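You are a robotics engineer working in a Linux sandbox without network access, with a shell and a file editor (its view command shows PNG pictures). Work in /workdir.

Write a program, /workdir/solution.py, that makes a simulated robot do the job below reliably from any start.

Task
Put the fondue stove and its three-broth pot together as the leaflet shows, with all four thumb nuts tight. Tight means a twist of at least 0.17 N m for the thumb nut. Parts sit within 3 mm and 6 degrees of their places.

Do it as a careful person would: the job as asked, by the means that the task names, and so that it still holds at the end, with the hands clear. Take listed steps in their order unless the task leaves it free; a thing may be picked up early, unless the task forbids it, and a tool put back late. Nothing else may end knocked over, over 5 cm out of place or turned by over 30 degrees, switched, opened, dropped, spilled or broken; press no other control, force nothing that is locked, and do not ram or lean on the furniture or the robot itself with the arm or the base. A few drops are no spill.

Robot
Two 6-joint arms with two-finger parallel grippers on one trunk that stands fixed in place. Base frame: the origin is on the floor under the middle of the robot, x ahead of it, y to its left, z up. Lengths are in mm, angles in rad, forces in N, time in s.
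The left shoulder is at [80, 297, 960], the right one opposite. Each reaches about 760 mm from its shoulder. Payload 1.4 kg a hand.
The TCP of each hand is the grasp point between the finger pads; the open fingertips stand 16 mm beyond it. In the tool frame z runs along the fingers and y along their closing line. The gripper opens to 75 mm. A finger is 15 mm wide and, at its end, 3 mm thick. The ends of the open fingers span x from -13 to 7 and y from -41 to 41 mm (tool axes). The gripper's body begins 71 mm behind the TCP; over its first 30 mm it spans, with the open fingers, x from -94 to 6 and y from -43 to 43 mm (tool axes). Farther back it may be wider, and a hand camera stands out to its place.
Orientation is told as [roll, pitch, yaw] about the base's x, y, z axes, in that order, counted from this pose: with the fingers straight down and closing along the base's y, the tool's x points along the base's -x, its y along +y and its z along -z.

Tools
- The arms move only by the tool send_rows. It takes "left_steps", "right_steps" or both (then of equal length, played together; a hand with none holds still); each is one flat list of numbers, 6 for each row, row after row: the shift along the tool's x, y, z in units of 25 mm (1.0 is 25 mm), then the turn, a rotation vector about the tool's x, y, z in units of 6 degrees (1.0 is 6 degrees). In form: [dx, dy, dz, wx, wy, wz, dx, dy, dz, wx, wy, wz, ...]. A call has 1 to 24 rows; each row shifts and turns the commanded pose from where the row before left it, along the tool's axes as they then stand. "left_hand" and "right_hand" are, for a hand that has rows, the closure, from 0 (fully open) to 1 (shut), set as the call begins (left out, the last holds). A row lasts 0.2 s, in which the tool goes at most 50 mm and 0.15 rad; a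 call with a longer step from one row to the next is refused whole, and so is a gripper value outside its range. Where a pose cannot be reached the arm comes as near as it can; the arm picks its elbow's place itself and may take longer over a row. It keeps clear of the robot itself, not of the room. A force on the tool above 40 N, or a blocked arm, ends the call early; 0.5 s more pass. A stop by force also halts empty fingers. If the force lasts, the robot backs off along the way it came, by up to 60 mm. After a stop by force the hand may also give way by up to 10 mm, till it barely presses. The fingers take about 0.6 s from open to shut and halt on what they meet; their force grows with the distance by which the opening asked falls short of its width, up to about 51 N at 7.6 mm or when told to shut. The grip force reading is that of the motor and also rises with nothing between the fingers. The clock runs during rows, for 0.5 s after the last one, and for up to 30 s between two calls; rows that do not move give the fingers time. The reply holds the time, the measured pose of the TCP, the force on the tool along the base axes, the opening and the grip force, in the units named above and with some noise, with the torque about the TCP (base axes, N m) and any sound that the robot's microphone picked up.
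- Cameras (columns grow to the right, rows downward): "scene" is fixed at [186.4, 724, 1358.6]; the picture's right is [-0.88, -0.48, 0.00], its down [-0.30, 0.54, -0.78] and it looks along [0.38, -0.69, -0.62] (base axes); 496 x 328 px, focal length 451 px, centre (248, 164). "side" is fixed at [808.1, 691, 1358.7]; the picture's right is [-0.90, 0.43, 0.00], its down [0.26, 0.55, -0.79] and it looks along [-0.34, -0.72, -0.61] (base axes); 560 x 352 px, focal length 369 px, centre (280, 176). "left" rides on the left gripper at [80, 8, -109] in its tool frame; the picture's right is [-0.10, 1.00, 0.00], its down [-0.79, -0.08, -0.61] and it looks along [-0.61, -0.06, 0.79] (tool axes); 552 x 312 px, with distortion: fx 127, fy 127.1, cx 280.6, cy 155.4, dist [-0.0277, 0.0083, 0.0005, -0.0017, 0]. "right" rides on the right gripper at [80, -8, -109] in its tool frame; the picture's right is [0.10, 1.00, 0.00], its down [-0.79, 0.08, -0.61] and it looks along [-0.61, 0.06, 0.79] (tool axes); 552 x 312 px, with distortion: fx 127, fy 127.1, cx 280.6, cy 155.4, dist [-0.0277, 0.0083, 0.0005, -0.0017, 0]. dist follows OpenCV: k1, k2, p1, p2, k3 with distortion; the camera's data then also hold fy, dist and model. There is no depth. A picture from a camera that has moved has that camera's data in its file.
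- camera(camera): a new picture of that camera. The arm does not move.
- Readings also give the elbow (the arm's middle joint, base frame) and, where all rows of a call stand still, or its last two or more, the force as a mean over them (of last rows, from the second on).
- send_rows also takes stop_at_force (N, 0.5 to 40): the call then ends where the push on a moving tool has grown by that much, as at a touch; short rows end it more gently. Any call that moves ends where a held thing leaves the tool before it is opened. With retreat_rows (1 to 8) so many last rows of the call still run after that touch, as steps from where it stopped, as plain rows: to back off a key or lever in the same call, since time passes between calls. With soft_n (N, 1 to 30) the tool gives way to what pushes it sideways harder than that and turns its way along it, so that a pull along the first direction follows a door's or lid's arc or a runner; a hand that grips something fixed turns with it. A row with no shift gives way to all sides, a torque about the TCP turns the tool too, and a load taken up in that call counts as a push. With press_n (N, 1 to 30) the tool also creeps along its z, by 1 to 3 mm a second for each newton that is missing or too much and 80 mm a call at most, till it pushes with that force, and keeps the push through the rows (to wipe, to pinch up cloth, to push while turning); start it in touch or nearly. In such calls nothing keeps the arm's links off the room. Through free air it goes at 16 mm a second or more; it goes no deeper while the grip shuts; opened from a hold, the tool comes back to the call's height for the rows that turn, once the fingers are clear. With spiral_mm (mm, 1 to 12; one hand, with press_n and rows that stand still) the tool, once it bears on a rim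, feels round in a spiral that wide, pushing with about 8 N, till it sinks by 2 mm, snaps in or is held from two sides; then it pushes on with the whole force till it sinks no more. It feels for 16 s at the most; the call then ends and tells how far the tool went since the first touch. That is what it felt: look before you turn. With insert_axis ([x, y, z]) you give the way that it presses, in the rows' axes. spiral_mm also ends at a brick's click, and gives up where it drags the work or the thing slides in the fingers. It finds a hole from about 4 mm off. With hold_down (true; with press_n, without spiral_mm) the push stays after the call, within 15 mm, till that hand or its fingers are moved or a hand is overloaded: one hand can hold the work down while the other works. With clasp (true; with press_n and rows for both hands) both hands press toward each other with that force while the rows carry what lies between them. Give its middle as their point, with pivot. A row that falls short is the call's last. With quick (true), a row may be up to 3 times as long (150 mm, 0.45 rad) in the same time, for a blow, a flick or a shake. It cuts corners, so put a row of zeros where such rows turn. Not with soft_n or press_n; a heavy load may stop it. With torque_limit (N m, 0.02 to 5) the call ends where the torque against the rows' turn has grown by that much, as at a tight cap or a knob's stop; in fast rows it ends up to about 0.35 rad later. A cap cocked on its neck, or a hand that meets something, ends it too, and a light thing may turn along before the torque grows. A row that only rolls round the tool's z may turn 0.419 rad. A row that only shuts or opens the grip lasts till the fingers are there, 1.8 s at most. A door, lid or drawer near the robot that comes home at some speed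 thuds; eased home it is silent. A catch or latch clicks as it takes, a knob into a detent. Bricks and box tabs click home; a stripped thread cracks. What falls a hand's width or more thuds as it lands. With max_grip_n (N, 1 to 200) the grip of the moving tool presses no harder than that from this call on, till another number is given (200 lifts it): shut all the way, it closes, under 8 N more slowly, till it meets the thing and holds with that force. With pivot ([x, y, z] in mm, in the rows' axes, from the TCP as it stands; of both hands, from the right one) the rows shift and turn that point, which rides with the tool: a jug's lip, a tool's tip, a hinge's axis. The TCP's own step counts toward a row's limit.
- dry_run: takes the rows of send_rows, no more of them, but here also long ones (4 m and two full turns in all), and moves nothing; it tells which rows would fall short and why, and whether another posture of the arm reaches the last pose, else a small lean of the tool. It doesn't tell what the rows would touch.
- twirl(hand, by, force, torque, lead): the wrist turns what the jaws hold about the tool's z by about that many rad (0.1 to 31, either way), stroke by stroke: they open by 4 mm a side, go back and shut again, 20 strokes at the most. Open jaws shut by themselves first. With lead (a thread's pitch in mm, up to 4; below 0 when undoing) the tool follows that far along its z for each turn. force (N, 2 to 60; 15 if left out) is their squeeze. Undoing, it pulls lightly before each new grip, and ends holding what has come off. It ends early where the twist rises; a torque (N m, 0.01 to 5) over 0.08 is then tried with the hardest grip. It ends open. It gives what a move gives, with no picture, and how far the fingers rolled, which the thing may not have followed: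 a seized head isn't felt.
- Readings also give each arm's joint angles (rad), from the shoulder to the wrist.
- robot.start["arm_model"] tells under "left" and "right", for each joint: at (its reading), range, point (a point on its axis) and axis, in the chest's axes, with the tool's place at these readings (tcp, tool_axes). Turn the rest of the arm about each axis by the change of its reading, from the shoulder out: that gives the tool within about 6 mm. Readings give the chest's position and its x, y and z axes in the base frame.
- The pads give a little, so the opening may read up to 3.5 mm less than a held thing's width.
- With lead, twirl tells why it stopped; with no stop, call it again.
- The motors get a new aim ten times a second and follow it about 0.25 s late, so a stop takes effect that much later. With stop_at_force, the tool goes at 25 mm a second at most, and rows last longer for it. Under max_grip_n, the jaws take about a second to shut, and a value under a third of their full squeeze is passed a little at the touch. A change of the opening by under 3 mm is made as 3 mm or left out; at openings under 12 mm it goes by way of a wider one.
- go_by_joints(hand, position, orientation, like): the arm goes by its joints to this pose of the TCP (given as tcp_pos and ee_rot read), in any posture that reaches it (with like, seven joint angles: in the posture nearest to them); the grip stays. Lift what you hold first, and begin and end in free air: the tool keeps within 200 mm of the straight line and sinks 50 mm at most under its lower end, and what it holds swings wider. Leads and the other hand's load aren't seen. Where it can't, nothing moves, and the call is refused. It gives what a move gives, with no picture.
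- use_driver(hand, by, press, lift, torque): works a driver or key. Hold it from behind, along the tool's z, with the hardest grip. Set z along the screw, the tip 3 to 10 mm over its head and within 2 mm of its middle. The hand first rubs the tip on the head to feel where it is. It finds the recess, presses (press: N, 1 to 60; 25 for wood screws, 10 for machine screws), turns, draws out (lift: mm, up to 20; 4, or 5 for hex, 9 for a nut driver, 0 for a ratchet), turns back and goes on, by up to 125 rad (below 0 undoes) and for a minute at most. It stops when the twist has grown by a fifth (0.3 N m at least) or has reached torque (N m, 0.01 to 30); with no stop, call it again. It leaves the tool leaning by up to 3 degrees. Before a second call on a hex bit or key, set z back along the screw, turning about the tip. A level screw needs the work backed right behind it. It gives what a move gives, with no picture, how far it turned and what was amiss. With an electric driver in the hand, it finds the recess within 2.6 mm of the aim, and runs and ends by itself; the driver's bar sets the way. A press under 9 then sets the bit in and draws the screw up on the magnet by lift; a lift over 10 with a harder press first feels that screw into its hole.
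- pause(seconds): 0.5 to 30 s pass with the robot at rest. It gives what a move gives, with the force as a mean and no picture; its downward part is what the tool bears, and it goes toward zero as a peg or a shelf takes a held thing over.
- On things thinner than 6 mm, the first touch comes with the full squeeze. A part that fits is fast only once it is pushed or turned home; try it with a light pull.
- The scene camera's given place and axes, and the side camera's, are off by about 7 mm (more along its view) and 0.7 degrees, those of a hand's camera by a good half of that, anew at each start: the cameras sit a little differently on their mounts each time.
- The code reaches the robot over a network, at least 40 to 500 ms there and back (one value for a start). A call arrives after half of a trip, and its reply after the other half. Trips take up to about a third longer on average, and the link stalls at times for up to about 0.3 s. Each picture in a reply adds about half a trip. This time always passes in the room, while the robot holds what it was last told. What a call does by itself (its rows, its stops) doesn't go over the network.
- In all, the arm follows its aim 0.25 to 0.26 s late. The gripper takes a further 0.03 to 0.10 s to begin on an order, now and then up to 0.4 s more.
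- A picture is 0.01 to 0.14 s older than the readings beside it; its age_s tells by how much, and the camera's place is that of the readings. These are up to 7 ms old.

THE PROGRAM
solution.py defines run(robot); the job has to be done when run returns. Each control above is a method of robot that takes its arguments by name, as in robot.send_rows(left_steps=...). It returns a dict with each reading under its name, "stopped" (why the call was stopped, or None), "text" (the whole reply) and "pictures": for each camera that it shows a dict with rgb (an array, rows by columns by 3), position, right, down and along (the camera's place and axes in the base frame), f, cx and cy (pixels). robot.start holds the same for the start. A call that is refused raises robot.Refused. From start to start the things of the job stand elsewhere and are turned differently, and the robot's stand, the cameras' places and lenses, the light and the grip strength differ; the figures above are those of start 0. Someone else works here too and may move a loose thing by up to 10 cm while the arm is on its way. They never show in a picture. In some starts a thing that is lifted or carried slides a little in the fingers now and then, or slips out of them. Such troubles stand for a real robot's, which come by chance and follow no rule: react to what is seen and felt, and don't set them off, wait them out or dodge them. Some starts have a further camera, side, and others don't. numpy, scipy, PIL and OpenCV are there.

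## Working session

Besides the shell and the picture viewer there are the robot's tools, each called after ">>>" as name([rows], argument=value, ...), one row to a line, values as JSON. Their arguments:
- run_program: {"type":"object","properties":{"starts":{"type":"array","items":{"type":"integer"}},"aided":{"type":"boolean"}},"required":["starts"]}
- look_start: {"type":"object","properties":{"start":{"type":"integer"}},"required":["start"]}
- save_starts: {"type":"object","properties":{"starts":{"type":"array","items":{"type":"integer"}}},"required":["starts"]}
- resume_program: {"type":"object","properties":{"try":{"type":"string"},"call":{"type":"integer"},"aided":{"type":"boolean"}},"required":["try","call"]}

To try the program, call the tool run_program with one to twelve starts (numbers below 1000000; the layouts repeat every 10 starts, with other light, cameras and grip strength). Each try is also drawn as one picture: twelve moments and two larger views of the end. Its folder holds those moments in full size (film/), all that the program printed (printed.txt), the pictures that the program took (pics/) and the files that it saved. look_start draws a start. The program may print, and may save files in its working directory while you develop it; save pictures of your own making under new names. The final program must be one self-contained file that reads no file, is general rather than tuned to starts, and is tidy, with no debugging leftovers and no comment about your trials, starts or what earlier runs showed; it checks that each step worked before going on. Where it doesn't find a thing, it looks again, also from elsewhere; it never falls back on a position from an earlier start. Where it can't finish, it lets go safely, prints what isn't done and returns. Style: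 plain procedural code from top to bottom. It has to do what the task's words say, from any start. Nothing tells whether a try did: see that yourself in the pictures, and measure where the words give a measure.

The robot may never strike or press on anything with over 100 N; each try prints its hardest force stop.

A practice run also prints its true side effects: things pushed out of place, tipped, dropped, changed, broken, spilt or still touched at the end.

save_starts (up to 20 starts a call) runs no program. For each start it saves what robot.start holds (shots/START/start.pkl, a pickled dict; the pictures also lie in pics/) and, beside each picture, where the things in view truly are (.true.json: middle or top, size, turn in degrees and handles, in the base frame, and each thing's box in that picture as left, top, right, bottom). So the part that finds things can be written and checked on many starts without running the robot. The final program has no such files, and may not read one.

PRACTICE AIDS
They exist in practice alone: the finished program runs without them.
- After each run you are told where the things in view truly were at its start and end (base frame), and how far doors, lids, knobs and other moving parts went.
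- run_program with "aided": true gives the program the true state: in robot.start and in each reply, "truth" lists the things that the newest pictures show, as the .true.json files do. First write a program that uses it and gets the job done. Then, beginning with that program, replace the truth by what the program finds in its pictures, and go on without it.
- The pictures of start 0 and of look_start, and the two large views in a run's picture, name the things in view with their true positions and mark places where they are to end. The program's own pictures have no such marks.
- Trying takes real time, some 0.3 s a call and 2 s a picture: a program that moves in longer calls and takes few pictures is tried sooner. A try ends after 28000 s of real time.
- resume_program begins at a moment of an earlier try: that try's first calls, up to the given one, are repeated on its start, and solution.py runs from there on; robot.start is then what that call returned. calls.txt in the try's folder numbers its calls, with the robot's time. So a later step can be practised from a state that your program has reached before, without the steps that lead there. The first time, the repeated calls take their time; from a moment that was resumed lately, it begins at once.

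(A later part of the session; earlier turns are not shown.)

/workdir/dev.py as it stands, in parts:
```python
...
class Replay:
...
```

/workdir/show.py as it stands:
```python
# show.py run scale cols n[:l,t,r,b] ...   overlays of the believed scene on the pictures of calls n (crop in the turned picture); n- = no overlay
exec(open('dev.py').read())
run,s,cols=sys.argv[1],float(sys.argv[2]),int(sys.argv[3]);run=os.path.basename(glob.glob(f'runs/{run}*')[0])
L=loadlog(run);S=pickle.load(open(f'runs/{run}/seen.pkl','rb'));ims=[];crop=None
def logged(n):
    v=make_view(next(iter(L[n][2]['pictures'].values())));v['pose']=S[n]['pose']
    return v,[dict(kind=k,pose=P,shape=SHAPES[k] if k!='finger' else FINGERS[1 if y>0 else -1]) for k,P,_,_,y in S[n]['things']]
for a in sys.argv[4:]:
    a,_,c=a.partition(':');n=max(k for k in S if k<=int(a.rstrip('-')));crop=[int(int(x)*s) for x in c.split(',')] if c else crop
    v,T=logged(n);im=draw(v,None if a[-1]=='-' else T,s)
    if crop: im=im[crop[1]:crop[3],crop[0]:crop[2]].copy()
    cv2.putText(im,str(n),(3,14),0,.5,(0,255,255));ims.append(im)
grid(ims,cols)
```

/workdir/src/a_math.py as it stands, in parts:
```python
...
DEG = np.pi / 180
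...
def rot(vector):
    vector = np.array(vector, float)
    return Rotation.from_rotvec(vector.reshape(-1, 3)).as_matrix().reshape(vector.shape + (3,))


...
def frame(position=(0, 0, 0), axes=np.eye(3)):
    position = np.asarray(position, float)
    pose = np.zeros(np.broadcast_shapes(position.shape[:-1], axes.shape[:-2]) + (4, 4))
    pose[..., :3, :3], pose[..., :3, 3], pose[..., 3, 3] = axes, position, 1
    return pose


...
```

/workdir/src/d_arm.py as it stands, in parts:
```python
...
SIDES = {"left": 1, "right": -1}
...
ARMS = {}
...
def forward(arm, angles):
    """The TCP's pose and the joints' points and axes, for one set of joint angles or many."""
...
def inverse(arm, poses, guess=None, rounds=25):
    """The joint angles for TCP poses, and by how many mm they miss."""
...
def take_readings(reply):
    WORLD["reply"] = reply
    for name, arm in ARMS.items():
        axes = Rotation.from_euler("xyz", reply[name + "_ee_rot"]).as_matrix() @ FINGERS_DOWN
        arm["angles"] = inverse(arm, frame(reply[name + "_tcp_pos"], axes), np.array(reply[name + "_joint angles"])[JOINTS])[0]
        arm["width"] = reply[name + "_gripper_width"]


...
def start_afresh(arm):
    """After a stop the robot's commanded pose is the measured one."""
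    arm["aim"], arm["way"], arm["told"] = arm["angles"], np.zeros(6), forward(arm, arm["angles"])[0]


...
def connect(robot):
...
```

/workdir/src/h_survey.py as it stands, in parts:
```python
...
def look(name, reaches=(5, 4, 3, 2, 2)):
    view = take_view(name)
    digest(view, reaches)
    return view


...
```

```bash
cd /workdir && grep -v peck runs/010_start6/notes.txt | cut -c1-200 | sed -n 40,175p
```

```text
119  seen cover 0.93/67 [4.1 -1.2 -0.6 -0.2 -0.9 -0.2]
123  left cover 0.96/71 [3.8 -1.1 -0.1 -0.2 -0.2 -0.1] base [494.8 -51. 740. 0. 0. 0.]
123 fit snuffer (0, 0) right cost 3.9 tilt 40
127  hover snuffer 0.57/73 [-0.3 -0.9 -0.]
130  at snuffer 0.55/77 [-0.1 -0.6 0.4 0. -0.1 -0.1]
131  width 14.4 50.9
132  shut snuffer 0.47/58 [-1.9 0. -0.3 -0.1 1. 0.1]
134  lifted snuffer 0.90/59 [-0.5 -0.2 -0.4 0. -1.2 0.] 14.4 [0.3, 1.9, -2.1]
136  over snuffer 0.82/51 base 0.87/202 [1.5 -0.7 28.7 0.9 -0.5 -0.5]
142  down [1.3 1.7 0.7 0.5 -0.1 0.1] [-7.1, -5.4, 15.1]
143  seen snuffer 0.74/48 [1.8 3.1 1. 0.5 -0.1 0.]
147  left snuffer 0.90/63 [0.2 1.9 1.8 -0.4 0.3 0.2] base [495.8 -53.6 740. 0. 0. -0.3]
147 fit leg [67. 67.] left cost 1.3 tilt 45
150  hover leg 0.96/88 [0.7 -0.6 -0.]
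155  at leg 0.95/82 [-0.7 -0.5 -0.3 0.1 -0. -0.2]
156  width 20.8 51.2
157  shut leg 0.93/58 [1.5 -0.3 -0.9 -0.1 -0.1 0.2]
159  lifted leg 0.95/59 [2.6 -0.2 -2. 0.1 -1.5 0.2] 20.8 [0.4, -0.5, -1.9]
161  over leg 0.86/60 base 0.79/182 [0.9 -3.5 113.6 -0.2 0.6 -0.3]
179  down [-11.2 -4.7 -3.8 -1. 2.4 -0.] [-10.0, 5.3, 19.4]
180  seen leg 0.89/58 [-11.7 -4.2 0.6 -0.6 2.4 -0.3]
184  left leg 0.94/86 [-10.7 -3.6 0.9 -0.1 -0.2 -0.4] base [494.3 -51.8 740. 0. 0. -0.2]
184 fit leg [67. -67.] right cost 1.2 tilt 45
188  hover leg 0.97/64 [0.5 1. 0.]
192  at leg 0.88/57 [-0.3 -0.4 -0.4 0.1 -0.1 -0.4]
193  width 19.6 51.3
194  shut leg 0.91/43 [-0.4 0.2 -0.2 -0.5 -0.1 0.6]
196  lifted leg 0.93/41 [0.3 -0.1 -1.2 -0.7 -1. 0.7] 19.6 [0.4, 0.4, -2.2]
199  over leg 0.88/55 base 0.49/96 [-1.4 0.1 124.5 0.9 -0.2 -0.3]
272  left leg 0.07/86 [-0. -1. 100.7 0.8 -0.2 -0.2] base [495.1 -51.8 740. 0. 0. 0.1]
272 fit leg [-67. 67.] left cost 1.0 tilt 30
275  hover leg 1.00/66 [-0. 0.1 0.]
278  at leg 0.94/62 [0.5 -0.2 -0.4 0.1 0.1 0.]
279  width 20.8 51.3
280  shut leg 0.89/35 [-0.3 -0.5 0.3 0. -0. -0.]
282  lifted leg 0.95/57 [-0.4 -0.4 -0. -0.2 -0.7 0.1] 20.8 [-0.2, 0.0, -1.4]
284  over leg 0.68/58 base 0.74/175 [-1.2 0.7 117.3 0.7 0.7 0.1]
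294  down [0.1 -0.3 -1.1 0. -0.2 0.2] [-2.2, 1.0, 11.3]
295  seen leg 0.87/38 [0.1 -0.1 -0.2 -0.1 -0.5 -0.1]
299  left leg 0.91/62 [0.3 0.1 1.6 0.8 -1.7 -0.1] base [496.3 -51.1 740. 0. 0. -0.4]
299 fit leg [-67. -67.] right cost 1.0 tilt 40
303  hover leg 0.95/81 [1. 0.4 -0.]
306  at leg 0.94/85 [-0.1 0. -0.3 -0. -0. -0.1]
307  width 20.8 51.4
308  shut leg 0.91/51 [-1.8 0.2 -0.6 -0.3 0.2 0.3]
310  lifted leg 0.91/51 [-1.8 0.1 -0.8 -0.3 0.1 0.3] 20.8 [0.3, 1.7, -2.2]
312  over leg 0.83/48 base 0.84/153 [0.6 1.3 126.7 0.7 -0.1 -0.4]
320  down [1.8 0.9 0.4 0.2 -0.8 -0.] [-10.2, -3.2, 22.4]
321  seen leg 0.92/47 [0.4 0.7 0.3 0.6 -0.6 -0.2]
325  left leg 0.89/69 [0.3 0. 1.3 1.6 -0.6 -0.1] base [495.3 -52. 740. 0. 0. 0.]
325 fit ring (0, 0) left cost 1.1 tilt 30
328  hover ring 0.94/279 [0.7 0.8 -0.2]
331  at ring 0.94/254 [0.5 0. -0.6 0. 0.2 -0.1]
332  width 18.4 51.0
333  shut ring 0.94/215 [-0.4 0.7 0.2 -0. -0.1 0.]
334 STOP stopped in row 4 (left hand): the held thing left the tool; the commanded pose is now the measured one
335  lifted ring 0.37/253 [2.8 2.3 8.6 -6. 2.7 6.3] 0.0 [1.6, -0.1, -2.1]
337  over ring 0.05/228 base 0.82/100 [-7.2 -3. 39.9 0.8 -0.4 -0.6]
343  down [0.5 -0.2 -4.7 -0.3 0.1 0.3] [-0.4, 0.2, 1.0]
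344  seen ring 0.04/215 [0.8 -0.4 -5.4 -0. 0. 0.4]
348  left ring 0.11/226 [2.2 -1.8 -2.5 -0.4 -0.1 0.4] base [495.8 -50.7 740. 0. 0. -0.4]
348 fit nut [67. 67.] right cost 2.0 tilt 40
352  hover nut 0.96/45 [-0.7 2.3 0.]
357  at nut 0.88/40 [0.3 0.6 -1.6 0. -0.1 0.7]
358  width 24.0 50.7
359  shut nut 0.61/27 [-1.1 -0. 1.2 -0.3 0.6 -0.3]
361  lifted nut 0.80/26 [-2.1 0.2 1.8 -0.1 0. -0.7] 23.6 [0.2, -0.1, -2.7]
363  over nut 0.76/26 base 0.90/61 [-2.2 4.6 31.5 -0.6 -0.2 0.5]
373  down [-0.8 4.9 6.4 1.2 0.3 -0.1] [0.2, -0.5, 1.0]
374  seen nut 0.89/23 [-0.6 5.5 5.4 0.4 0.5 -0.4]
378  left nut 0.74/43 [-0.1 5.3 5.2 0.2 0.7 -0.4] base [495.6 -52.4 740. 0. 0. -0.1]
378 tighten left 11 tilt 45
390  stroke 0 23.6 -100 [-0.02, 0.06, 0.06] [-8.1, -0.5, -0.8] nut 0.20/41 [72.8 68.8 112.9 1.4 1.2] [493.3 -51.5 0.]
397  stroke 1 24.0 -100 [-0.01, 0.06, 0.05] [-5.2, -0.5, -0.2] nut 0.24/36 [72.8 68.9 112.9 1.4 1.2] [492.8 -52.2 0.]
406  stroke 2 23.6 -100 [0.04, 0.09, 0.05] [-5.3, -0.4, -2.5] nut 0.13/38 [72.8 68.9 112.9 1.4 1.2] [493. -51.5 0.1]
415  stroke 3 24.0 -100 [-0.01, 0.06, 0.06] [-5.0, -0.4, 0.0] nut 0.13/37 [72.8 68.9 112.9 1.4 1.2] [493. -51.2 0.1]
424  stroke 4 24.0 -100 [0.04, 0.07, 0.08] [-4.3, -0.6, -0.2] nut 0.20/32 [72.8 68.9 112.9 1.4 1.2] [493.1 -51.2 0.1]
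431  stroke 5 23.6 -100 [-0.03, 0.08, 0.09] [-6.0, -1.1, -1.0] nut 0.10/37 [72.8 68.8 112.9 1.4 1.2] [492.7 -51. 0.1]
439  stroke 6 24.0 -100 [-0.03, 0.09, 0.07] [-5.6, -1.2, -0.6] nut 0.39/35 [73.3 68.9 114. 2.1 1.3] [492.2 -49.7 0.6]
448  stroke 7 24.0 -100 [-0.08, 0.11, 0.07] [-5.0, -1.5, 0.5] nut 0.32/41 [73.3 68.9 114.1 2.1 1.3] [492.4 -49.5 0.7]
455  stroke 8 23.6 -100 [-0.03, 0.07, 0.02] [-5.5, -0.3, 0.1] nut 0.50/35 [73.5 68.9 113.9 2.4 0.9] [490.5 -48.8 1.5]
462  stroke 9 24.0 -100 [0.01, 0.04, 0.07] [-3.9, -1.6, -2.2] nut 0.38/35 [73.4 69. 113.1 2.6 0.9] [490.9 -48. 1.7]
470  stroke 10 24.0 -100 [-0.01, 0.08, 0.04] [-5.0, -1.4, -1.7] nut 0.32/37 [73.4 69. 113.1 2.6 0.9] [490.8 -47.8 1.7]
477  stroke 11 23.6 -100 [0.01, 0.04, 0.07] [-3.0, -2.2, -3.5] nut 0.45/36 [73.4 69. 112. 3.7 0.9] [490.8 -47.5 1.9]
484  stroke 12 24.0 -101 [-0.05, 0.04, 0.08] [-0.9, -3.0, -0.7] nut 0.35/34 [73.4 69.1 111.7 4.3 1.] [490.6 -47.3 1.8]
492  stroke 13 24.0 -100 [0.03, 0.07, 0.03] [-4.4, -1.9, 0.1] nut 0.43/36 [73.3 69.1 111.6 4.9 1.1] [490. -47.2 2.1]
499  stroke 14 23.6 -100 [-0.03, 0.07, 0.04] [-3.7, -0.9, -0.6] nut 0.45/37 [73.3 69. 111.5 5.1 1.] [489. -45.8 2.8]
506  stroke 15 24.0 -100 [-0.04, 0.1, 0.06] [-4.0, -1.0, -2.5] nut 0.48/41 [73.3 68.9 111.2 5.5 0.9] [489.1 -45.7 2.9]
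513  stroke 16 23.6 -100 [-0.06, 0.06, 0.08] [-3.4, -1.7, -2.4] nut 0.48/39 [73. 68.7 110.9 5.7 0.7] [489.1 -45.7 2.9]
520  stroke 17 24.0 -100 [-0.03, 0.08, 0.04] [-2.8, -0.7, -3.9] nut 0.35/40 [73. 68.7 110.9 5.7 0.7] [488.5 -45.5 2.9]
527  stroke 18 24.4 -100 [-0.01, 0.06, 0.07] [-4.3, -0.9, -1.4] nut 0.49/39 [72.9 68.5 110.2 5.8 0.5] [487.9 -45. 3.3]
535  stroke 19 24.0 -99 [0.01, 0.09, 0.06] [0.1, -1.5, 1.6] nut 0.51/38 [72.7 68.3 109.8 5.7 0.5] [487.9 -44.5 3.4]
537 fit nut [67. -67.] right cost 2.9 tilt 50
542  hover nut 1.00/44 [0.3 1. 0.]
546  at nut 0.94/42 [-1.6 -1. -0.2 -0. 0. -0.]
547  width 23.6 51.3
548  shut nut 0.85/32 [1.1 0.3 -0.2 -0.1 0.4 -0.1]
550  lifted nut 0.73/30 [0.7 0.6 0.4 -0.1 2. -0.1] 23.6 [-0.2, 1.5, -1.8]
553  over nut 0.93/14 base 0.49/74 [-0.7 -6. 34.8 0.2 -0. -1.1]
563  down [3.5 0.3 6.6 0.4 -1.1 -0.5] [-2.6, -0.1, 5.5]
564  seen nut 0.85/16 [1.6 2. 6.8 0.1 -1.3 -0.6]
568  left nut 0.66/20 [1.8 1.6 6.9 0.1 -1.1 -0.4] base [489.1 -46.4 740. 0. 0. 3.6]
568 tighten right 13 tilt 45
577  stroke 0 23.6 -120 [0.0, 0.08, 0.04] [-5.2, -3.9, 0.0] nut 0.88/22 [67.4 -67.8 115.5 -0.1 -0.5] [489.6 -47. 3.1]
585  stroke 1 23.6 -119 [0.07, 0.09, 0.03] [-4.2, -2.5, 1.1] nut 0.94/22 [67.6 -67.8 115.3 -0.2 -1.2] [489.5 -47.5 3.]
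593  stroke 2 23.6 -119 [0.09, 0.1, 0.07] [-2.8, -2.4, 2.2] nut 0.94/22 [67.6 -67.8 114.9 -0.4 -1.5] [490. -47.7 2.9]
602  stroke 3 23.6 -119 [0.02, 0.04, 0.09] [-4.1, -1.8, 1.5] nut 0.92/20 [67.7 -67.9 114.6 -0.3 -1.8] [490. -47.6 2.9]
610  stroke 4 23.6 -119 [-0.01, 0.04, 0.08] [-4.7, -2.6, 3.2] nut 0.96/21 [67.8 -67.9 114.2 -0.2 -2.3] [490.3 -47.5 2.9]
618  stroke 5 23.6 -119 [-0.02, 0.07, 0.04] [-3.9, -1.8, 2.5] nut 0.90/20 [67.9 -68. 113.9 -0.3 -2.8] [490. -47.4 2.9]
626  stroke 6 23.6 -118 [0.01, 0.09, 0.09] [-3.1, -2.3, 1.4] nut 0.98/19 [68. -68. 113.7 -0.3 -3.] [489.9 -46.8 3.]
634  stroke 7 23.6 -119 [0.06, 0.08, 0.1] [-4.5, -2.5, 0.3] nut 0.97/19 [68.1 -68.1 113.4 -0.3 -3.4] [489.7 -46.9 3.]
642  stroke 8 23.6 -119 [-0.02, 0.09, 0.09] [-3.5, -1.8, 1.6] nut 0.94/19 [68.2 -68.1 113.1 -0.3 -3.6] [490.2 -47.3 3.]
650  stroke 9 23.6 -118 [-0.01, 0.06, 0.05] [-4.7, -1.5, 3.2] nut 0.87/19 [68.2 -68.2 112.8 -0.3 -3.9] [490.3 -47.8 3.]
659  stroke 10 23.6 -119 [0.06, 0.08, 0.07] [-3.5, -0.8, 1.1] nut 0.90/20 [68.3 -68.2 112.5 -0.3 -4.1] [490.2 -47.2 3.]
667  stroke 11 23.6 -119 [-0.01, 0.07, 0.08] [-3.4, -1.8, 1.9] nut 0.90/20 [68.4 -68.3 112.2 -0.4 -4.3] [490.2 -47. 3.]
677  stroke 12 23.6 -118 [-0.01, 0.08, 0.05] [-2.8, -3.6, 1.5] nut 0.87/19 [68.4 -68.3 112. -0.3 -4.5] [490. -46.7 3.]
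685  stroke 13 23.6 -118 [0.01, 0.11, 0.09] [-3.7, -3.9, 1.2] nut 0.87/20 [68.5 -68.3 111.7 -0.3 -4.7] [489.7 -46.2 3.1]
693  stroke 14 23.6 -119 [0.03, 0.06, 0.04] [-2.6, -2.8, 1.8] nut 0.88/20 [68.5 -68.3 111.5 -0.2 -4.8] [489.6 -46.1 3.2]
701  stroke 15 23.6 -119 [-0.04, 0.07, 0.04] [-3.5, -2.3, 1.0] nut 0.90/20 [68.6 -68.3 111.2 -0.1 -4.8] [489.8 -46.7 3.1]
709  stroke 16 23.6 -119 [0.04, 0.09, 0.05] [-3.1, -2.2, 2.4] nut 0.98/21 [68.6 -68.3 111. -0.1 -4.8] [489.9 -46.6 3.2]
715 STOP stopped in row 19 (right hand): the torque grew by the amount asked; the commanded pose is now the measured one
717  stroke 17 23.6 -118 [0.08, 0.09, 0.17] [0.1, -0.7, 1.1] nut 0.95/21 [68.7 -68.3 110.9 -0.1 -4.7] [489.3 -45.8 3.3]
718 fit pot (0, 0) right cost 1.6 tilt 40
721  hover pot 0.48/204 [-1.3 1.5 -0.5]
726  at pot 0.41/212 [0.1 0.2 0.1 -0.3 -0. -0.4]
727  width 4.8 50.7
728  shut pot 0.36/156 [-1.7 0.7 -1.5 -0.2 -0.5 1.1]
730  lifted pot 0.55/155 [-5.1 1.1 0.2 -3.5 -2.2 -0.3] 4.8 [0.6, -0.1, -6.4]
733  over pot 0.66/147 base 0.98/62 [-10.4 -9.2 22.4 -1.7 1.9 0.3]
739  down [-0.4 -0.3 -5.8 -0.1 -0. -0.2] [-1.0, -0.2, -2.7]
740  seen pot 0.54/108 [-1. 0.1 -5.4 0.4 -0.1 -0.4]
744  left pot 0.06/193 [1.7 6. -1.2 1.6 -0.7 -0.7] base [489.1 -48.3 740. 0. 0. 3.5]
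744 fit divider (0, 0) right cost 1.3 tilt 45
746  hover divider 0.49/96 [-2.6 0.2 -0.]
749  at divider 0.54/108 [0. 0.3 0.4 -0. -0.2 -0.1]
750  width 17.2 51.1
```

```bash
cd /workdir && awk '$1>=159 && $1<=272' runs/010_start6/notes.txt | grep peck | cut -c1-150; sed -n 575,586p runs/010_start6/calls.txt | cut -c1-150; tail -4 runs/010_start6/notes.txt
```

```text
171  peck leg 0.85/60 [0. 0.] [1.1 -0.4 5.5] [6.2 -2.8 -1.3] [-0.6 -1.6 -0.1]
174  peck leg 0.85/60 [0. 0.] [0.2 0.2 4.] [5.2 -2.4 -1.8] [-0.7 -1.3 -0.]
178  peck leg 0.85/60 [0. 0.] [-0.1 -0.2 4.3] [-0.4 0.9 -8.4] [-0. -0.1 -0.]
206  peck leg 0.92/54 [0. 0.] [0.2 0.4 4.4] [1.7 -1. -0.6] [-0.6 -0.9 0.]
208  peck leg 0.92/54 [0. 0.] [-0.1 -0.2 4.] [1.5 -0.9 -0.6] [-0.2 -0.8 0.]
210  peck leg 0.92/54 [-0.2 0.] [-0.3 -0.4 3.] [1.1 -0.7 -0.6] [-0.2 -0.9 0.]
212  peck leg 0.92/54 [-0.2 0.2] [-0.3 0.6 4.3] [3.1 -0.9 -0.4] [-0.3 -1.3 -0.4]
220  peck leg 0.94/53 [-0.2 0.2] [-0.5 -0.4 4.4] [2.3 -1.4 -0.3] [-0.5 -1. -0.5]
222  peck leg 0.94/53 [-0.2 0.2] [0. 0.1 3.9] [1.3 -0.3 -1.] [-0.5 -1. -0.2]
225  peck leg 0.94/53 [-0.5 0.2] [-0.6 0.3 3.5] [1.8 -0.1 -0.7] [-0.5 -1. 0.4]
229  peck leg 0.94/53 [-0.5 0.2] [-0.8 0.5 3.4] [1.4 -0.1 -0.5] [-0.4 -0.8 0.4]
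238  peck leg 0.90/55 [-0.5 0.2] [-1.1 0.3 4.1] [2.3 -1.4 -0.4] [-0.7 -1.3 0.2]
240  peck leg 0.90/55 [-0.5 0.2] [0.2 0.1 4.4] [1.2 -0.8 -0.8] [-0.3 -0.8 -0.2]
245  peck leg 0.90/55 [-0.5 0.2] [0.7 0.2 4.6] [2.2 -1.3 -0.5] [-0.7 -1.2 0.1]
250  peck leg 0.90/55 [-0.5 0.2] [-0.7 -0.5 4.9] [1.6 -1.7 -0.4] [-1. -1.1 -0.]
259  peck leg 0.88/55 [-0.5 0.2] [0.2 1.3 4.5] [2.6 -0.1 -0.4] [-0.3 -1. 0.]
264  peck leg 0.88/55 [-0.5 0.2] [0.9 1.2 5.9] [1.9 -0.4 -0.4] [-0.6 -0.8 0.3]
266  peck leg 0.88/55 [-0.5 0.2] [-0.5 0.7 4.8] [0.7 -0.1 -0.4] [-0.2 -0.5 0.3]
268  peck leg 0.88/55 [-0.8 0.2] [-0.8 0.5 4.8] [0.9 -0.2 -0.3] [-0.2 -0.9 -0.2]
575 1183.0 s send_rows
576 1184.7 s send_rows
577 1185.1 s camera
578 1191.4 s send_rows
579 1192.5 s send_rows
580 1193.8 s send_rows
581 1196.0 s send_rows
582 1201.1 s send_rows
583 1205.8 s send_rows
584 1207.5 s send_rows
585 1207.9 s camera
586 1214.2 s send_rows
749  at divider 0.54/108 [0. 0.3 0.4 -0. -0.2 -0.1]
750  width 17.2 51.1
751  shut divider 0.48/90 [-2.1 0.2 0.1 0.5 -0.7 -0.2]
753  lifted divider 0.24/95 [-1.2 0.1 -0.6 0.8 -1.2 -0.4] 17.2 [-0.6, -0.5, -3.3]
```

```bash
cd /workdir && export OMP_NUM_THREADS=1 && python show.py 010_start6 3 3 161:56,180,256,420 165 165- 199 205 205- && python -c "
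import cv2;print(cv2.imread('v/m.png').shape)"
```

```text
(792, 1800, 3)
```

View /workdir/v/m.png

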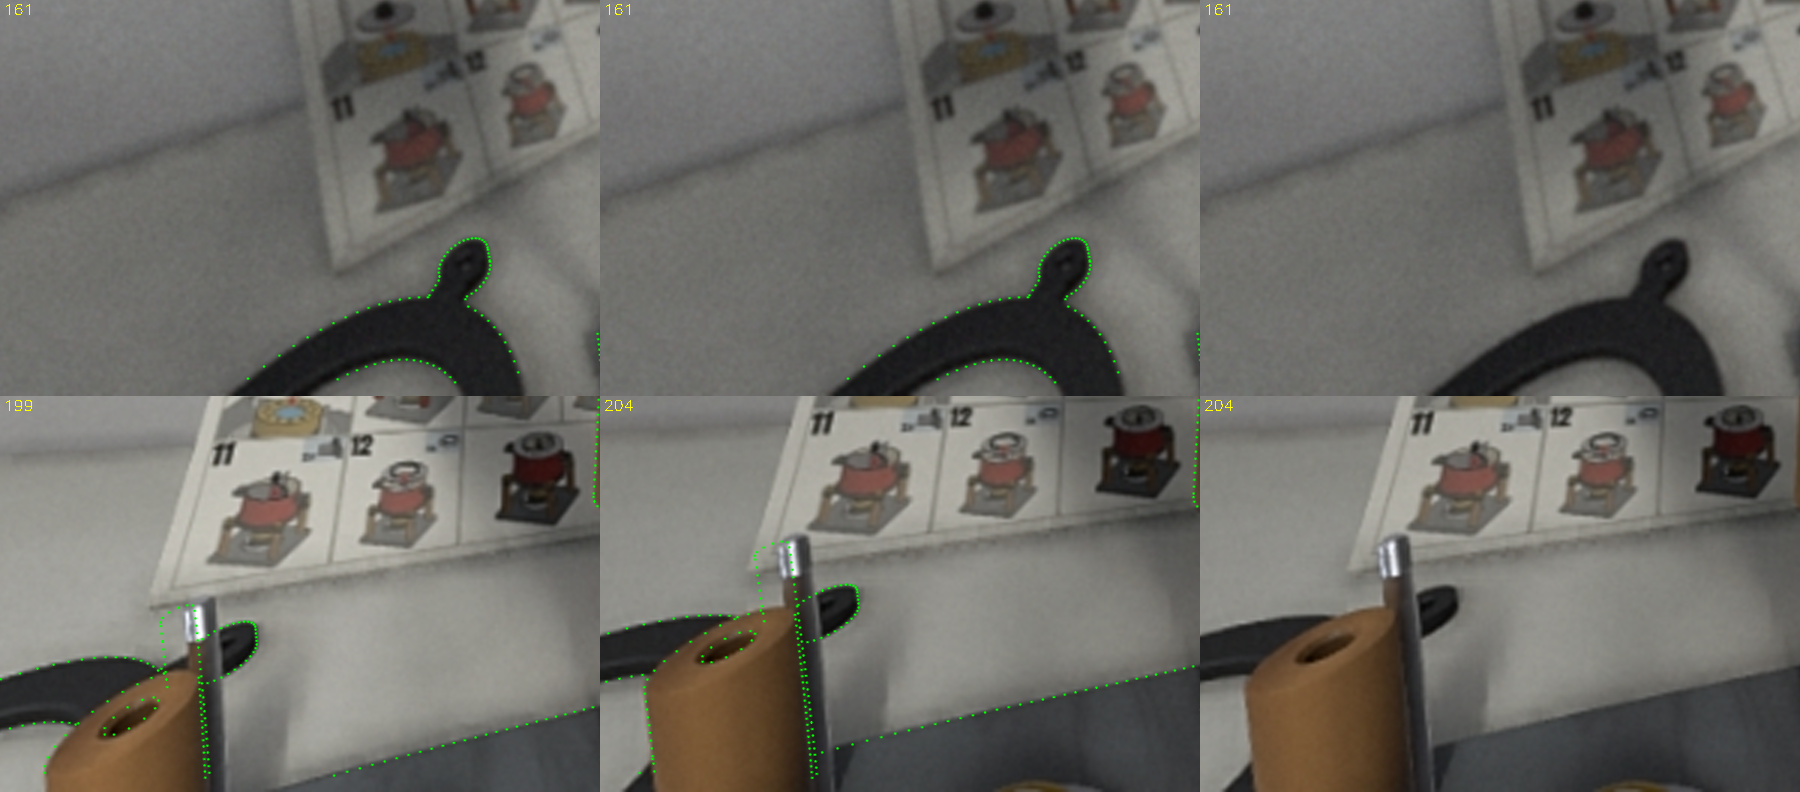

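```bash
cd /workdir && export OMP_NUM_THREADS=1 && sed -n 1,60p dev.py | cut -c1-220; python show.py 010_start6 2.0 2 161 170 199 204
```

```text
import pickle,glob,json,sys,time,os
SRC=sorted(glob.glob('/workdir/src/*.py'))
for f in SRC: exec(compile(open(f).read(),f,'exec'))
np.set_printoptions(precision=2,suppress=True,linewidth=170)
NAMES={'steel drip dish':'dish','black burner cup':'cup','blue fuel tin':'tin','brass flame cover':'cover','snuffer lid':'snuffer','wooden leg':'leg','black support ring':'ring','red enamel pot':'pot','three-way divider'
BASES=[(551,-50),(601,0),(651,0),(651,-100),(601,-100),(601,-150),(501,-50),(601,-50),(601,-50),(501,-100)]
def truth(i):
    T=[('base',upright(*BASES[i%10],TABLE))]
    for f in sorted(glob.glob(f'shots/{i%10}/pics/*.true.json')+glob.glob(f'shots/{i%10+10}/pics/*.true.json')):
        for t in json.load(open(f))['things']:
            k=NAMES[t['name']];P=upright(*t['centre'][:2],TABLE,t['yaw']*DEG)
            if k=='divider': P=P@upright(0,-16.5,0,np.pi/2)
            if not any(kk==k and norm(PP[:3,3]-P[:3,3])<5 for kk,PP in T): T.append((k,P))
    return T
def draw(view,things=None,s=2,flip=True):
    im=cv2.resize(np.clip(view['rgb'],0,255).astype(np.uint8)[...,::-1],None,fx=s,fy=s,interpolation=cv2.INTER_CUBIC)
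    if things:
        e=expected_edges(view,things,range(len(things)))
        for p in e['pixel']: cv2.circle(im,tuple(int(round(x*16)) for x in (p+.5)*s-.5),10 if s<4 else 16,(0,255,0),-1,cv2.LINE_AA,4)
    return im[::-1,::-1].copy() if flip and view['focal'][0]<200 else im
def grid(ims,cols,out='v/m.png'):
    h=max(i.shape[0] for i in ims);w=max(i.shape[1] for i in ims);rows=-(-len(ims)//cols)
    M=np.zeros((h*rows,w*cols,3),np.uint8)
    for k,i in enumerate(ims): M[k//cols*h:k//cols*h+i.shape[0],k%cols*w:k%cols*w+i.shape[1]]=i
    cv2.imwrite(out,M)
def loadlog(run):
    L=pickle.load(open(f'runs/{run}/log.pkl','rb'))
    F={c:sorted(glob.glob(f'runs/{run}/pics/*_{c}.png'),key=lambda f:int(os.path.basename(f).split('_')[0])) for c in('left','right','scene','side')}
    for n,(name,k,r) in enumerate(L):
        for c,p in r.get('pictures',{}).items():
            p['file']=F[c].pop(0)
            if 'rgb' not in p: p['rgb']=cv2.imread(p['file'])[...,::-1]
    return L
class Replay:
    Refused=RuntimeError
    def __init__(s,L): s.L=L;s.start=L[0][2];s.n=0
    def __getattr__(s,name):
        def f(**k):
            s.n+=1
            if s.n>=len(s.L) or s.L[s.n][0]!=name: raise SystemExit(f'replay ends at {s.n}')
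            return s.L[s.n][2]
        return f
def views_of(L):
    """take the views of a log in turn"""
    R=Replay(L);connect(R);start_tracking(R.start);yield None
    for n in range(1,len(L)):
        if L[n][0]=='camera':
            R.n=n-1;v=take_view(L[n][1]['camera']);v['n']=n;yield v
        elif 'left_tcp_pos' in L[n][2]: take_readings(L[n][2])
```

View /workdir/v/m.png

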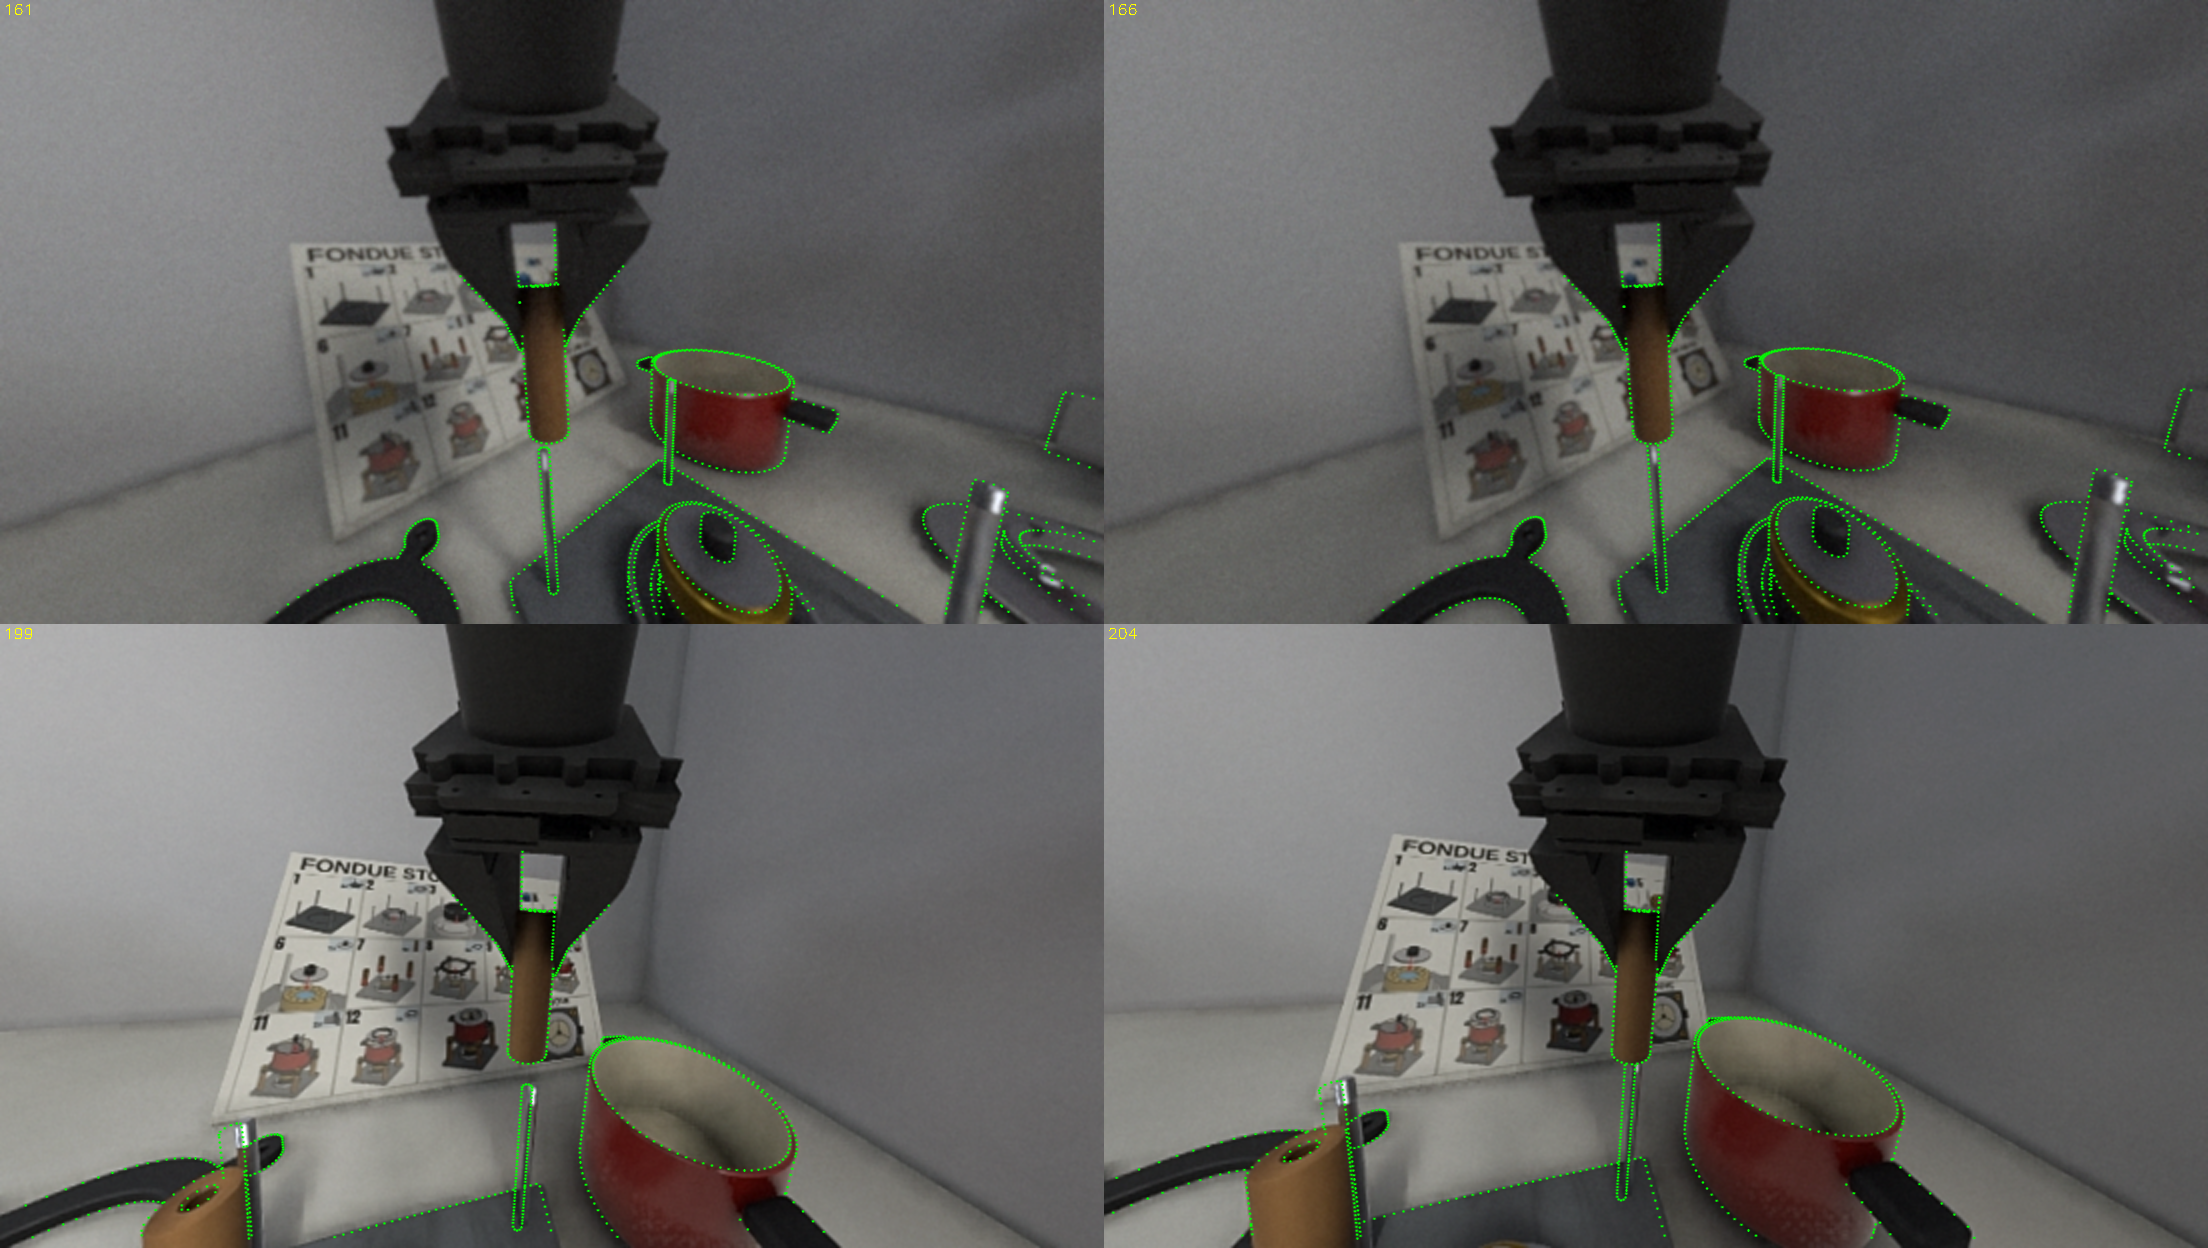

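```bash
cd /workdir
grep "peck nut" runs/010_start6/notes.txt | cut -c1-150; ls runs; python - <<'EOF'
import json
d=json.load(open('/workdir/shots/6/pics/000_scene.true.json'))
print({k:(v if k!='things' else v[:2]+v[-1:]) for k,v in d.items()})
EOF
```

```text
373  peck nut 0.72/25 [0. 0.] [-0.5 -0.4 1.9] [4.7 1.6 -4.6] [0.5 -1.1 -0.1]
563  peck nut 0.95/10 [0. 0.] [1. 0.5 4.7] [1.1 -3.4 -4.4] [-1. -0.6 -0.5]
002_start8
003_start8
004_start6
005_start9
006_start0
006_start1
006_start2
006_start3
006_start4
006_start5
006_start6
006_start7
006_start8
006_start9
007_start10
007_start11
007_start12
007_start13
007_start14
007_start15
007_start16
007_start17
007_start18
007_start19
008_start6
008_start9
009_start6
009_start9
010_start6
010_start9
{'time_s': 0.0, 'things': [{'name': 'steel drip dish', 'centre': [577.0, 315.0, 750.0], 'size': [94.0, 94.0, 20.0], 'yaw': 117.0, 'tilt': 0, 'foot_top_z': [740.0, 760.0], 'box': [136, 202, 179, 240]}, {'name': 'black burner cup', 'centre': [347.0, -124.0, 754.0], 'size': [58.0, 58.0, 28.0], 'yaw': -80.0, 'tilt': 0, 'foot_top_z': [740.0, 768.0], 'box': [304, 130, 325, 150]}, {'name': 'thumb nut', 'centre': [455.0, 178.0, 746.0], 'size': [25.0, 25.0, 13.0], 'yaw': 86.0, 'tilt': 0, 'foot_top_z': [740.0, 753.0]}]}
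```

View /workdir/runs/010_start6/film.png

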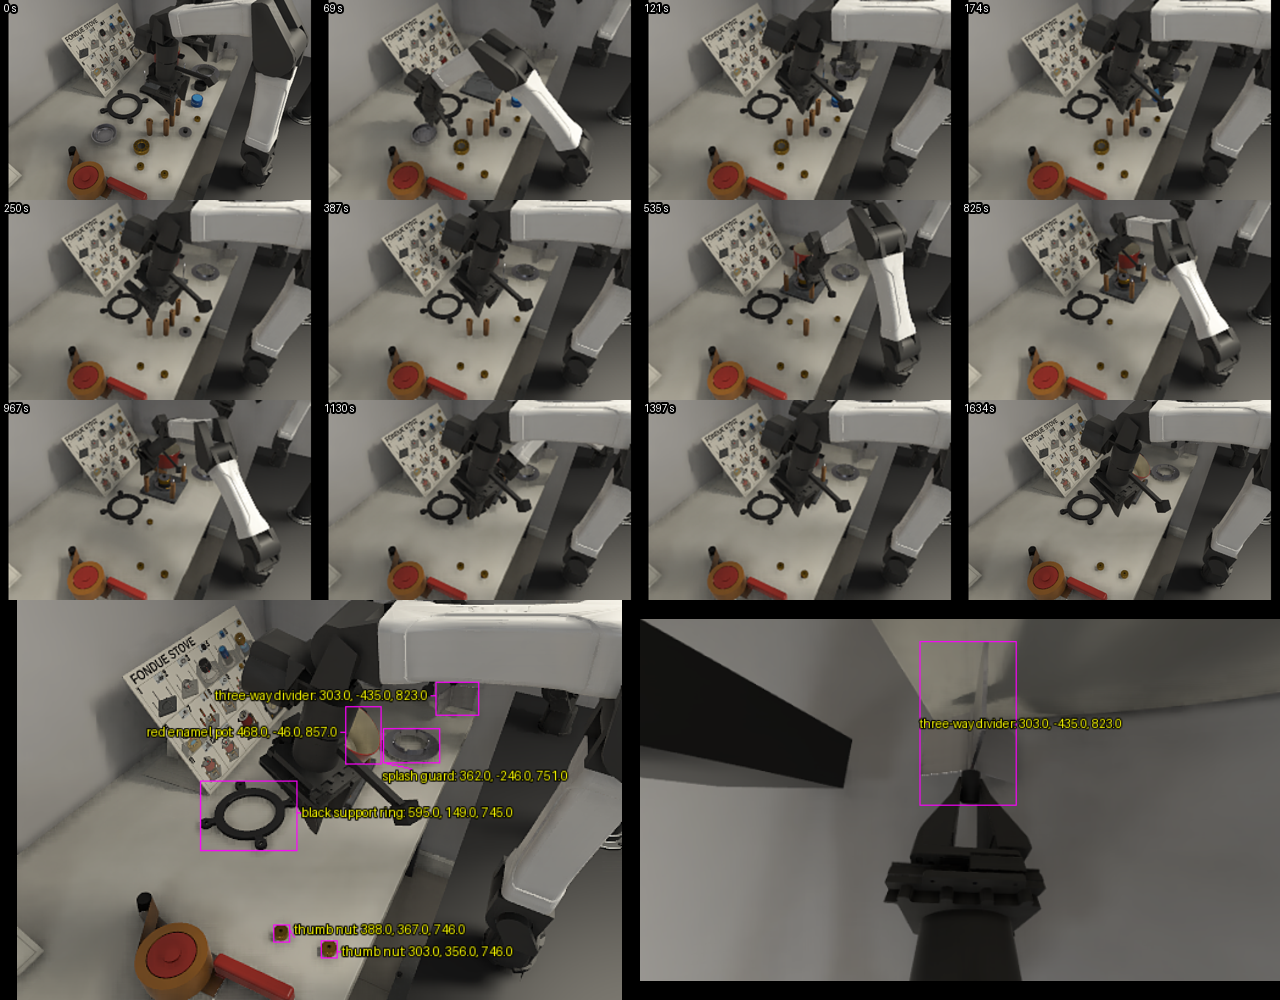

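```bash
cd /workdir && export OMP_NUM_THREADS=1 && cat > t15.py <<'EOF'
exec(open('dev.py').read())
def joint_log(run):
    L=pickle.load(open(f'runs/{run}/log.pkl','rb'));R=Replay(L);connect(R);out=[]
    for n in range(1,len(L)):
        name,k,r=L[n]
        if name!='send_rows': continue
        prev={s:a['angles'] for s,a in ARMS.items()}
        take_readings(r)
        for s,a in ARMS.items():
            if s+'_steps' not in k: continue
            for row in np.reshape(k[s+'_steps'],(-1,6)): a['told']=a['told']@frame(row[:3]*25,rot(row[3:]*6*DEG))
            if r['stopped'] or 'out of reach' in r['text']: start_afresh(a);continue
            q=inverse(a,a['told'],a['angles'])[0];P,p,ax=forward(a,a['angles'])
            J=np.concatenate([np.cross(ax,P[:3,3]-p)/1000,ax],-1)
            out.append(dict(n=n,arm=s,lag=q-a['angles'],move=a['angles']-prev[s],tau=J@np.r_[r[s+'_ft_force'],r[s+'_moment']],q=a['angles'],rows=len(k[s+'_steps'])//6,t=r['t'],P=P,hand=k.get(s+'_hand')))
    return out
if __name__=='__main__':
    O=joint_log('010_start6')
    for o in O:
        if 199<o['n']<226: print(o['n'],o['rows'],'mv',o['move']/DEG,'lag',o['lag']/DEG,'tau',o['tau'])
    for s in SIDES:
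        lag=np.array([o['lag'] for o in O if o['arm']==s]);tau=np.array([o['tau'] for o in O if o['arm']==s])
        for j in range(6):
            A=np.c_[lag[:,j],np.ones(len(lag))];x=np.linalg.lstsq(A,tau[:,j],rcond=None)[0];print(s,j,x,np.std(A@x-tau[:,j]).round(2),np.std(tau[:,j]).round(2))
EOF
python t15.py
```

```text
200 4 mv [-0.38  0.65  3.18 -3.55 -0.53 -0.1 ] lag [-0.19  0.29  0.08 -0.84 -0.61 -0.55] tau [ 0.43 -0.61 -0.29  0.02 -0.   -0.01]
201 2 mv [-0.01  0.06  0.13  0.05 -0.39  0.13] lag [-0.2   0.27 -0.16  0.57 -0.55  0.32] tau [-0.01 -0.27 -0.13 -0.02  0.04 -0.05]
202 2 mv [ 0.02 -0.06  0.23 -0.11  0.07  0.  ] lag [-0.21  0.33 -0.39  0.68 -0.62  0.32] tau [-0.11  0.22  0.94  0.77  0.09 -0.13]
203 2 mv [-0.01  0.12 -0.47  0.16 -0.02  0.02] lag [-0.2   0.21 -0.31  0.52 -0.6   0.3 ] tau [-0.49 -0.1   0.94  0.92  0.27 -0.14]
205 2 mv [ 0.07  0.31 -0.83  0.9   0.05  0.33] lag [-0.28  0.41 -0.58  0.84 -0.72  0.4 ] tau [-0.19  0.46  1.22  0.91  0.09 -0.15]
206 5 mv [ 0.08 -0.02  1.52 -2.    0.66 -0.3 ] lag [-0.35  0.97  0.49 -1.23 -1.38  0.7 ] tau [ 1.42 -6.83 -3.72 -0.31  0.31 -0.13]
207 2 mv [-0.17  0.26 -1.95  2.47 -0.83  0.18] lag [-0.18  0.22 -0.24  0.53 -0.56  0.52] tau [-0.11  0.82  1.21  0.77  0.05 -0.13]
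208 5 mv [ 0.06 -0.38  2.11 -2.55  0.5  -0.07] lag [-0.25  1.07  0.34 -1.16 -1.06  0.71] tau [ 1.66 -6.72 -3.75 -0.4   0.21 -0.11]
209 2 mv [-0.01  0.3  -1.7   2.16 -0.38 -0.01] lag [-0.22  0.22 -0.51  0.84 -0.67  0.73] tau [-0.28  0.92  1.33  0.83  0.12 -0.12]
210 4 mv [ 0.05 -0.47  2.01 -2.38  0.39 -0.01] lag [-0.27  1.16  0.11 -0.96 -1.1   0.74] tau [ 1.08 -6.21 -3.07 -0.01  0.34 -0.15]
211 2 mv [-0.11  0.49 -2.42  2.83 -0.7   0.29] lag [-0.14  0.21 -0.19  0.49 -0.39  0.48] tau [-0.29  0.39  1.07  0.84  0.15 -0.13]
212 5 mv [ 0.15 -0.27  2.18 -2.98  1.18  0.01] lag [-0.25  0.96  0.31 -0.79 -0.59  0.49] tau [ 1.43 -6.2  -3.55 -0.45  0.2  -0.07]
213 2 mv [-0.23  0.17 -2.26  2.93 -1.24 -0.06] lag [-0.06  0.3  -0.06  0.49 -0.28  0.55] tau [-0.28  0.57  1.14  0.82  0.12 -0.12]
214 2 mv [ 0.15  0.22  0.08 -0.16  0.15 -0.02] lag [-0.1   0.08  0.35 -0.9   0.53  0.57] tau [-0.04 -0.27 -0.47 -0.31 -0.05  0.03]
215 2 mv [-0.1  -0.24  0.27  0.    0.31  0.11] lag [-0.06 -0.35  0.08 -0.57  0.27  0.47] tau [ 0.52 -0.53 -1.29 -0.96 -0.18  0.08]
216 2 mv [ 0.13  0.    0.21 -0.11  0.02  0.06] lag [-0.15  0.09 -0.44 -0.17 -0.7   0.41] tau [ 0.17 -0.15 -0.61 -0.48 -0.08  0.05]
218 2 mv [-0.34 -0.1  -0.2   0.01 -0.51 -0.19] lag [-0.04  0.29 -0.34  0.6  -0.36 -0.37] tau [-0.14  0.82  1.43  0.96  0.07 -0.08]
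219 2 mv [ 0.02  0.04 -0.11  0.22 -0.01  0.1 ] lag [ 0.03  0.25 -0.17  0.34  0.54  0.54] tau [-0.24 -0.47 -0.53 -0.27  0.08 -0.03]
220 5 mv [ 0.2  -0.04  1.69 -2.39  1.15  0.1 ] lag [-0.18  0.78  0.67 -1.44 -0.61  0.44] tau [ 0.09 -4.95 -2.53 -0.05  0.48 -0.17]
221 2 mv [ 0.    0.09 -1.49  1.99 -0.67 -0.12] lag [-0.24  0.2  -0.42  0.72 -0.8   0.28] tau [ 0.21  0.7   0.97  0.57 -0.07 -0.05]
222 5 mv [ 0.14 -0.24  1.88 -2.28  0.62  0.03] lag [-0.38  0.92  0.27 -1.13 -1.52  0.53] tau [ 1.55 -4.26 -2.03  0.1   0.05 -0.1 ]
223 2 mv [-0.24  0.17 -2.19  2.59 -0.96  0.15] lag [-0.13  0.21 -0.05  0.43 -0.55  0.39] tau [-0.24  0.45  1.01  0.74  0.1  -0.12]
224 2 mv [ 0.02 -0.03  0.47 -0.29  0.06 -0.03] lag [-0.15  0.09 -0.05 -0.81 -0.61 -0.5 ] tau [ 0.48  0.16  0.17  0.09 -0.14  0.02]
225 5 mv [ 0.17 -0.24  1.9  -2.71  0.61 -0.81] lag [-0.32  0.96  0.16 -0.71 -1.22  0.31] tau [ 1.46 -6.57 -3.52 -0.27  0.25 -0.08]
left 0 [-64.71  -0.01] 0.61 0.66
left 1 [-35.44  -0.07] 1.2 1.22
left 2 [-16.87   0.31] 1.11 1.12
left 3 [10.9  0.2] 0.76 0.78
left 4 [ 2.   -0.04] 0.21 0.21
left 5 [-7.66 -0.02] 0.11 0.16
right 0 [-17.56   0.13] 0.5 0.5
right 1 [-134.86   -0.09] 1.33 1.59
right 2 [-15.66   0.12] 1.16 1.16
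right 3 [16.01  0.24] 0.57 0.62
right 4 [-2.77 -0.02] 0.16 0.16
right 5 [-6.29 -0.  ] 0.1 0.14
```

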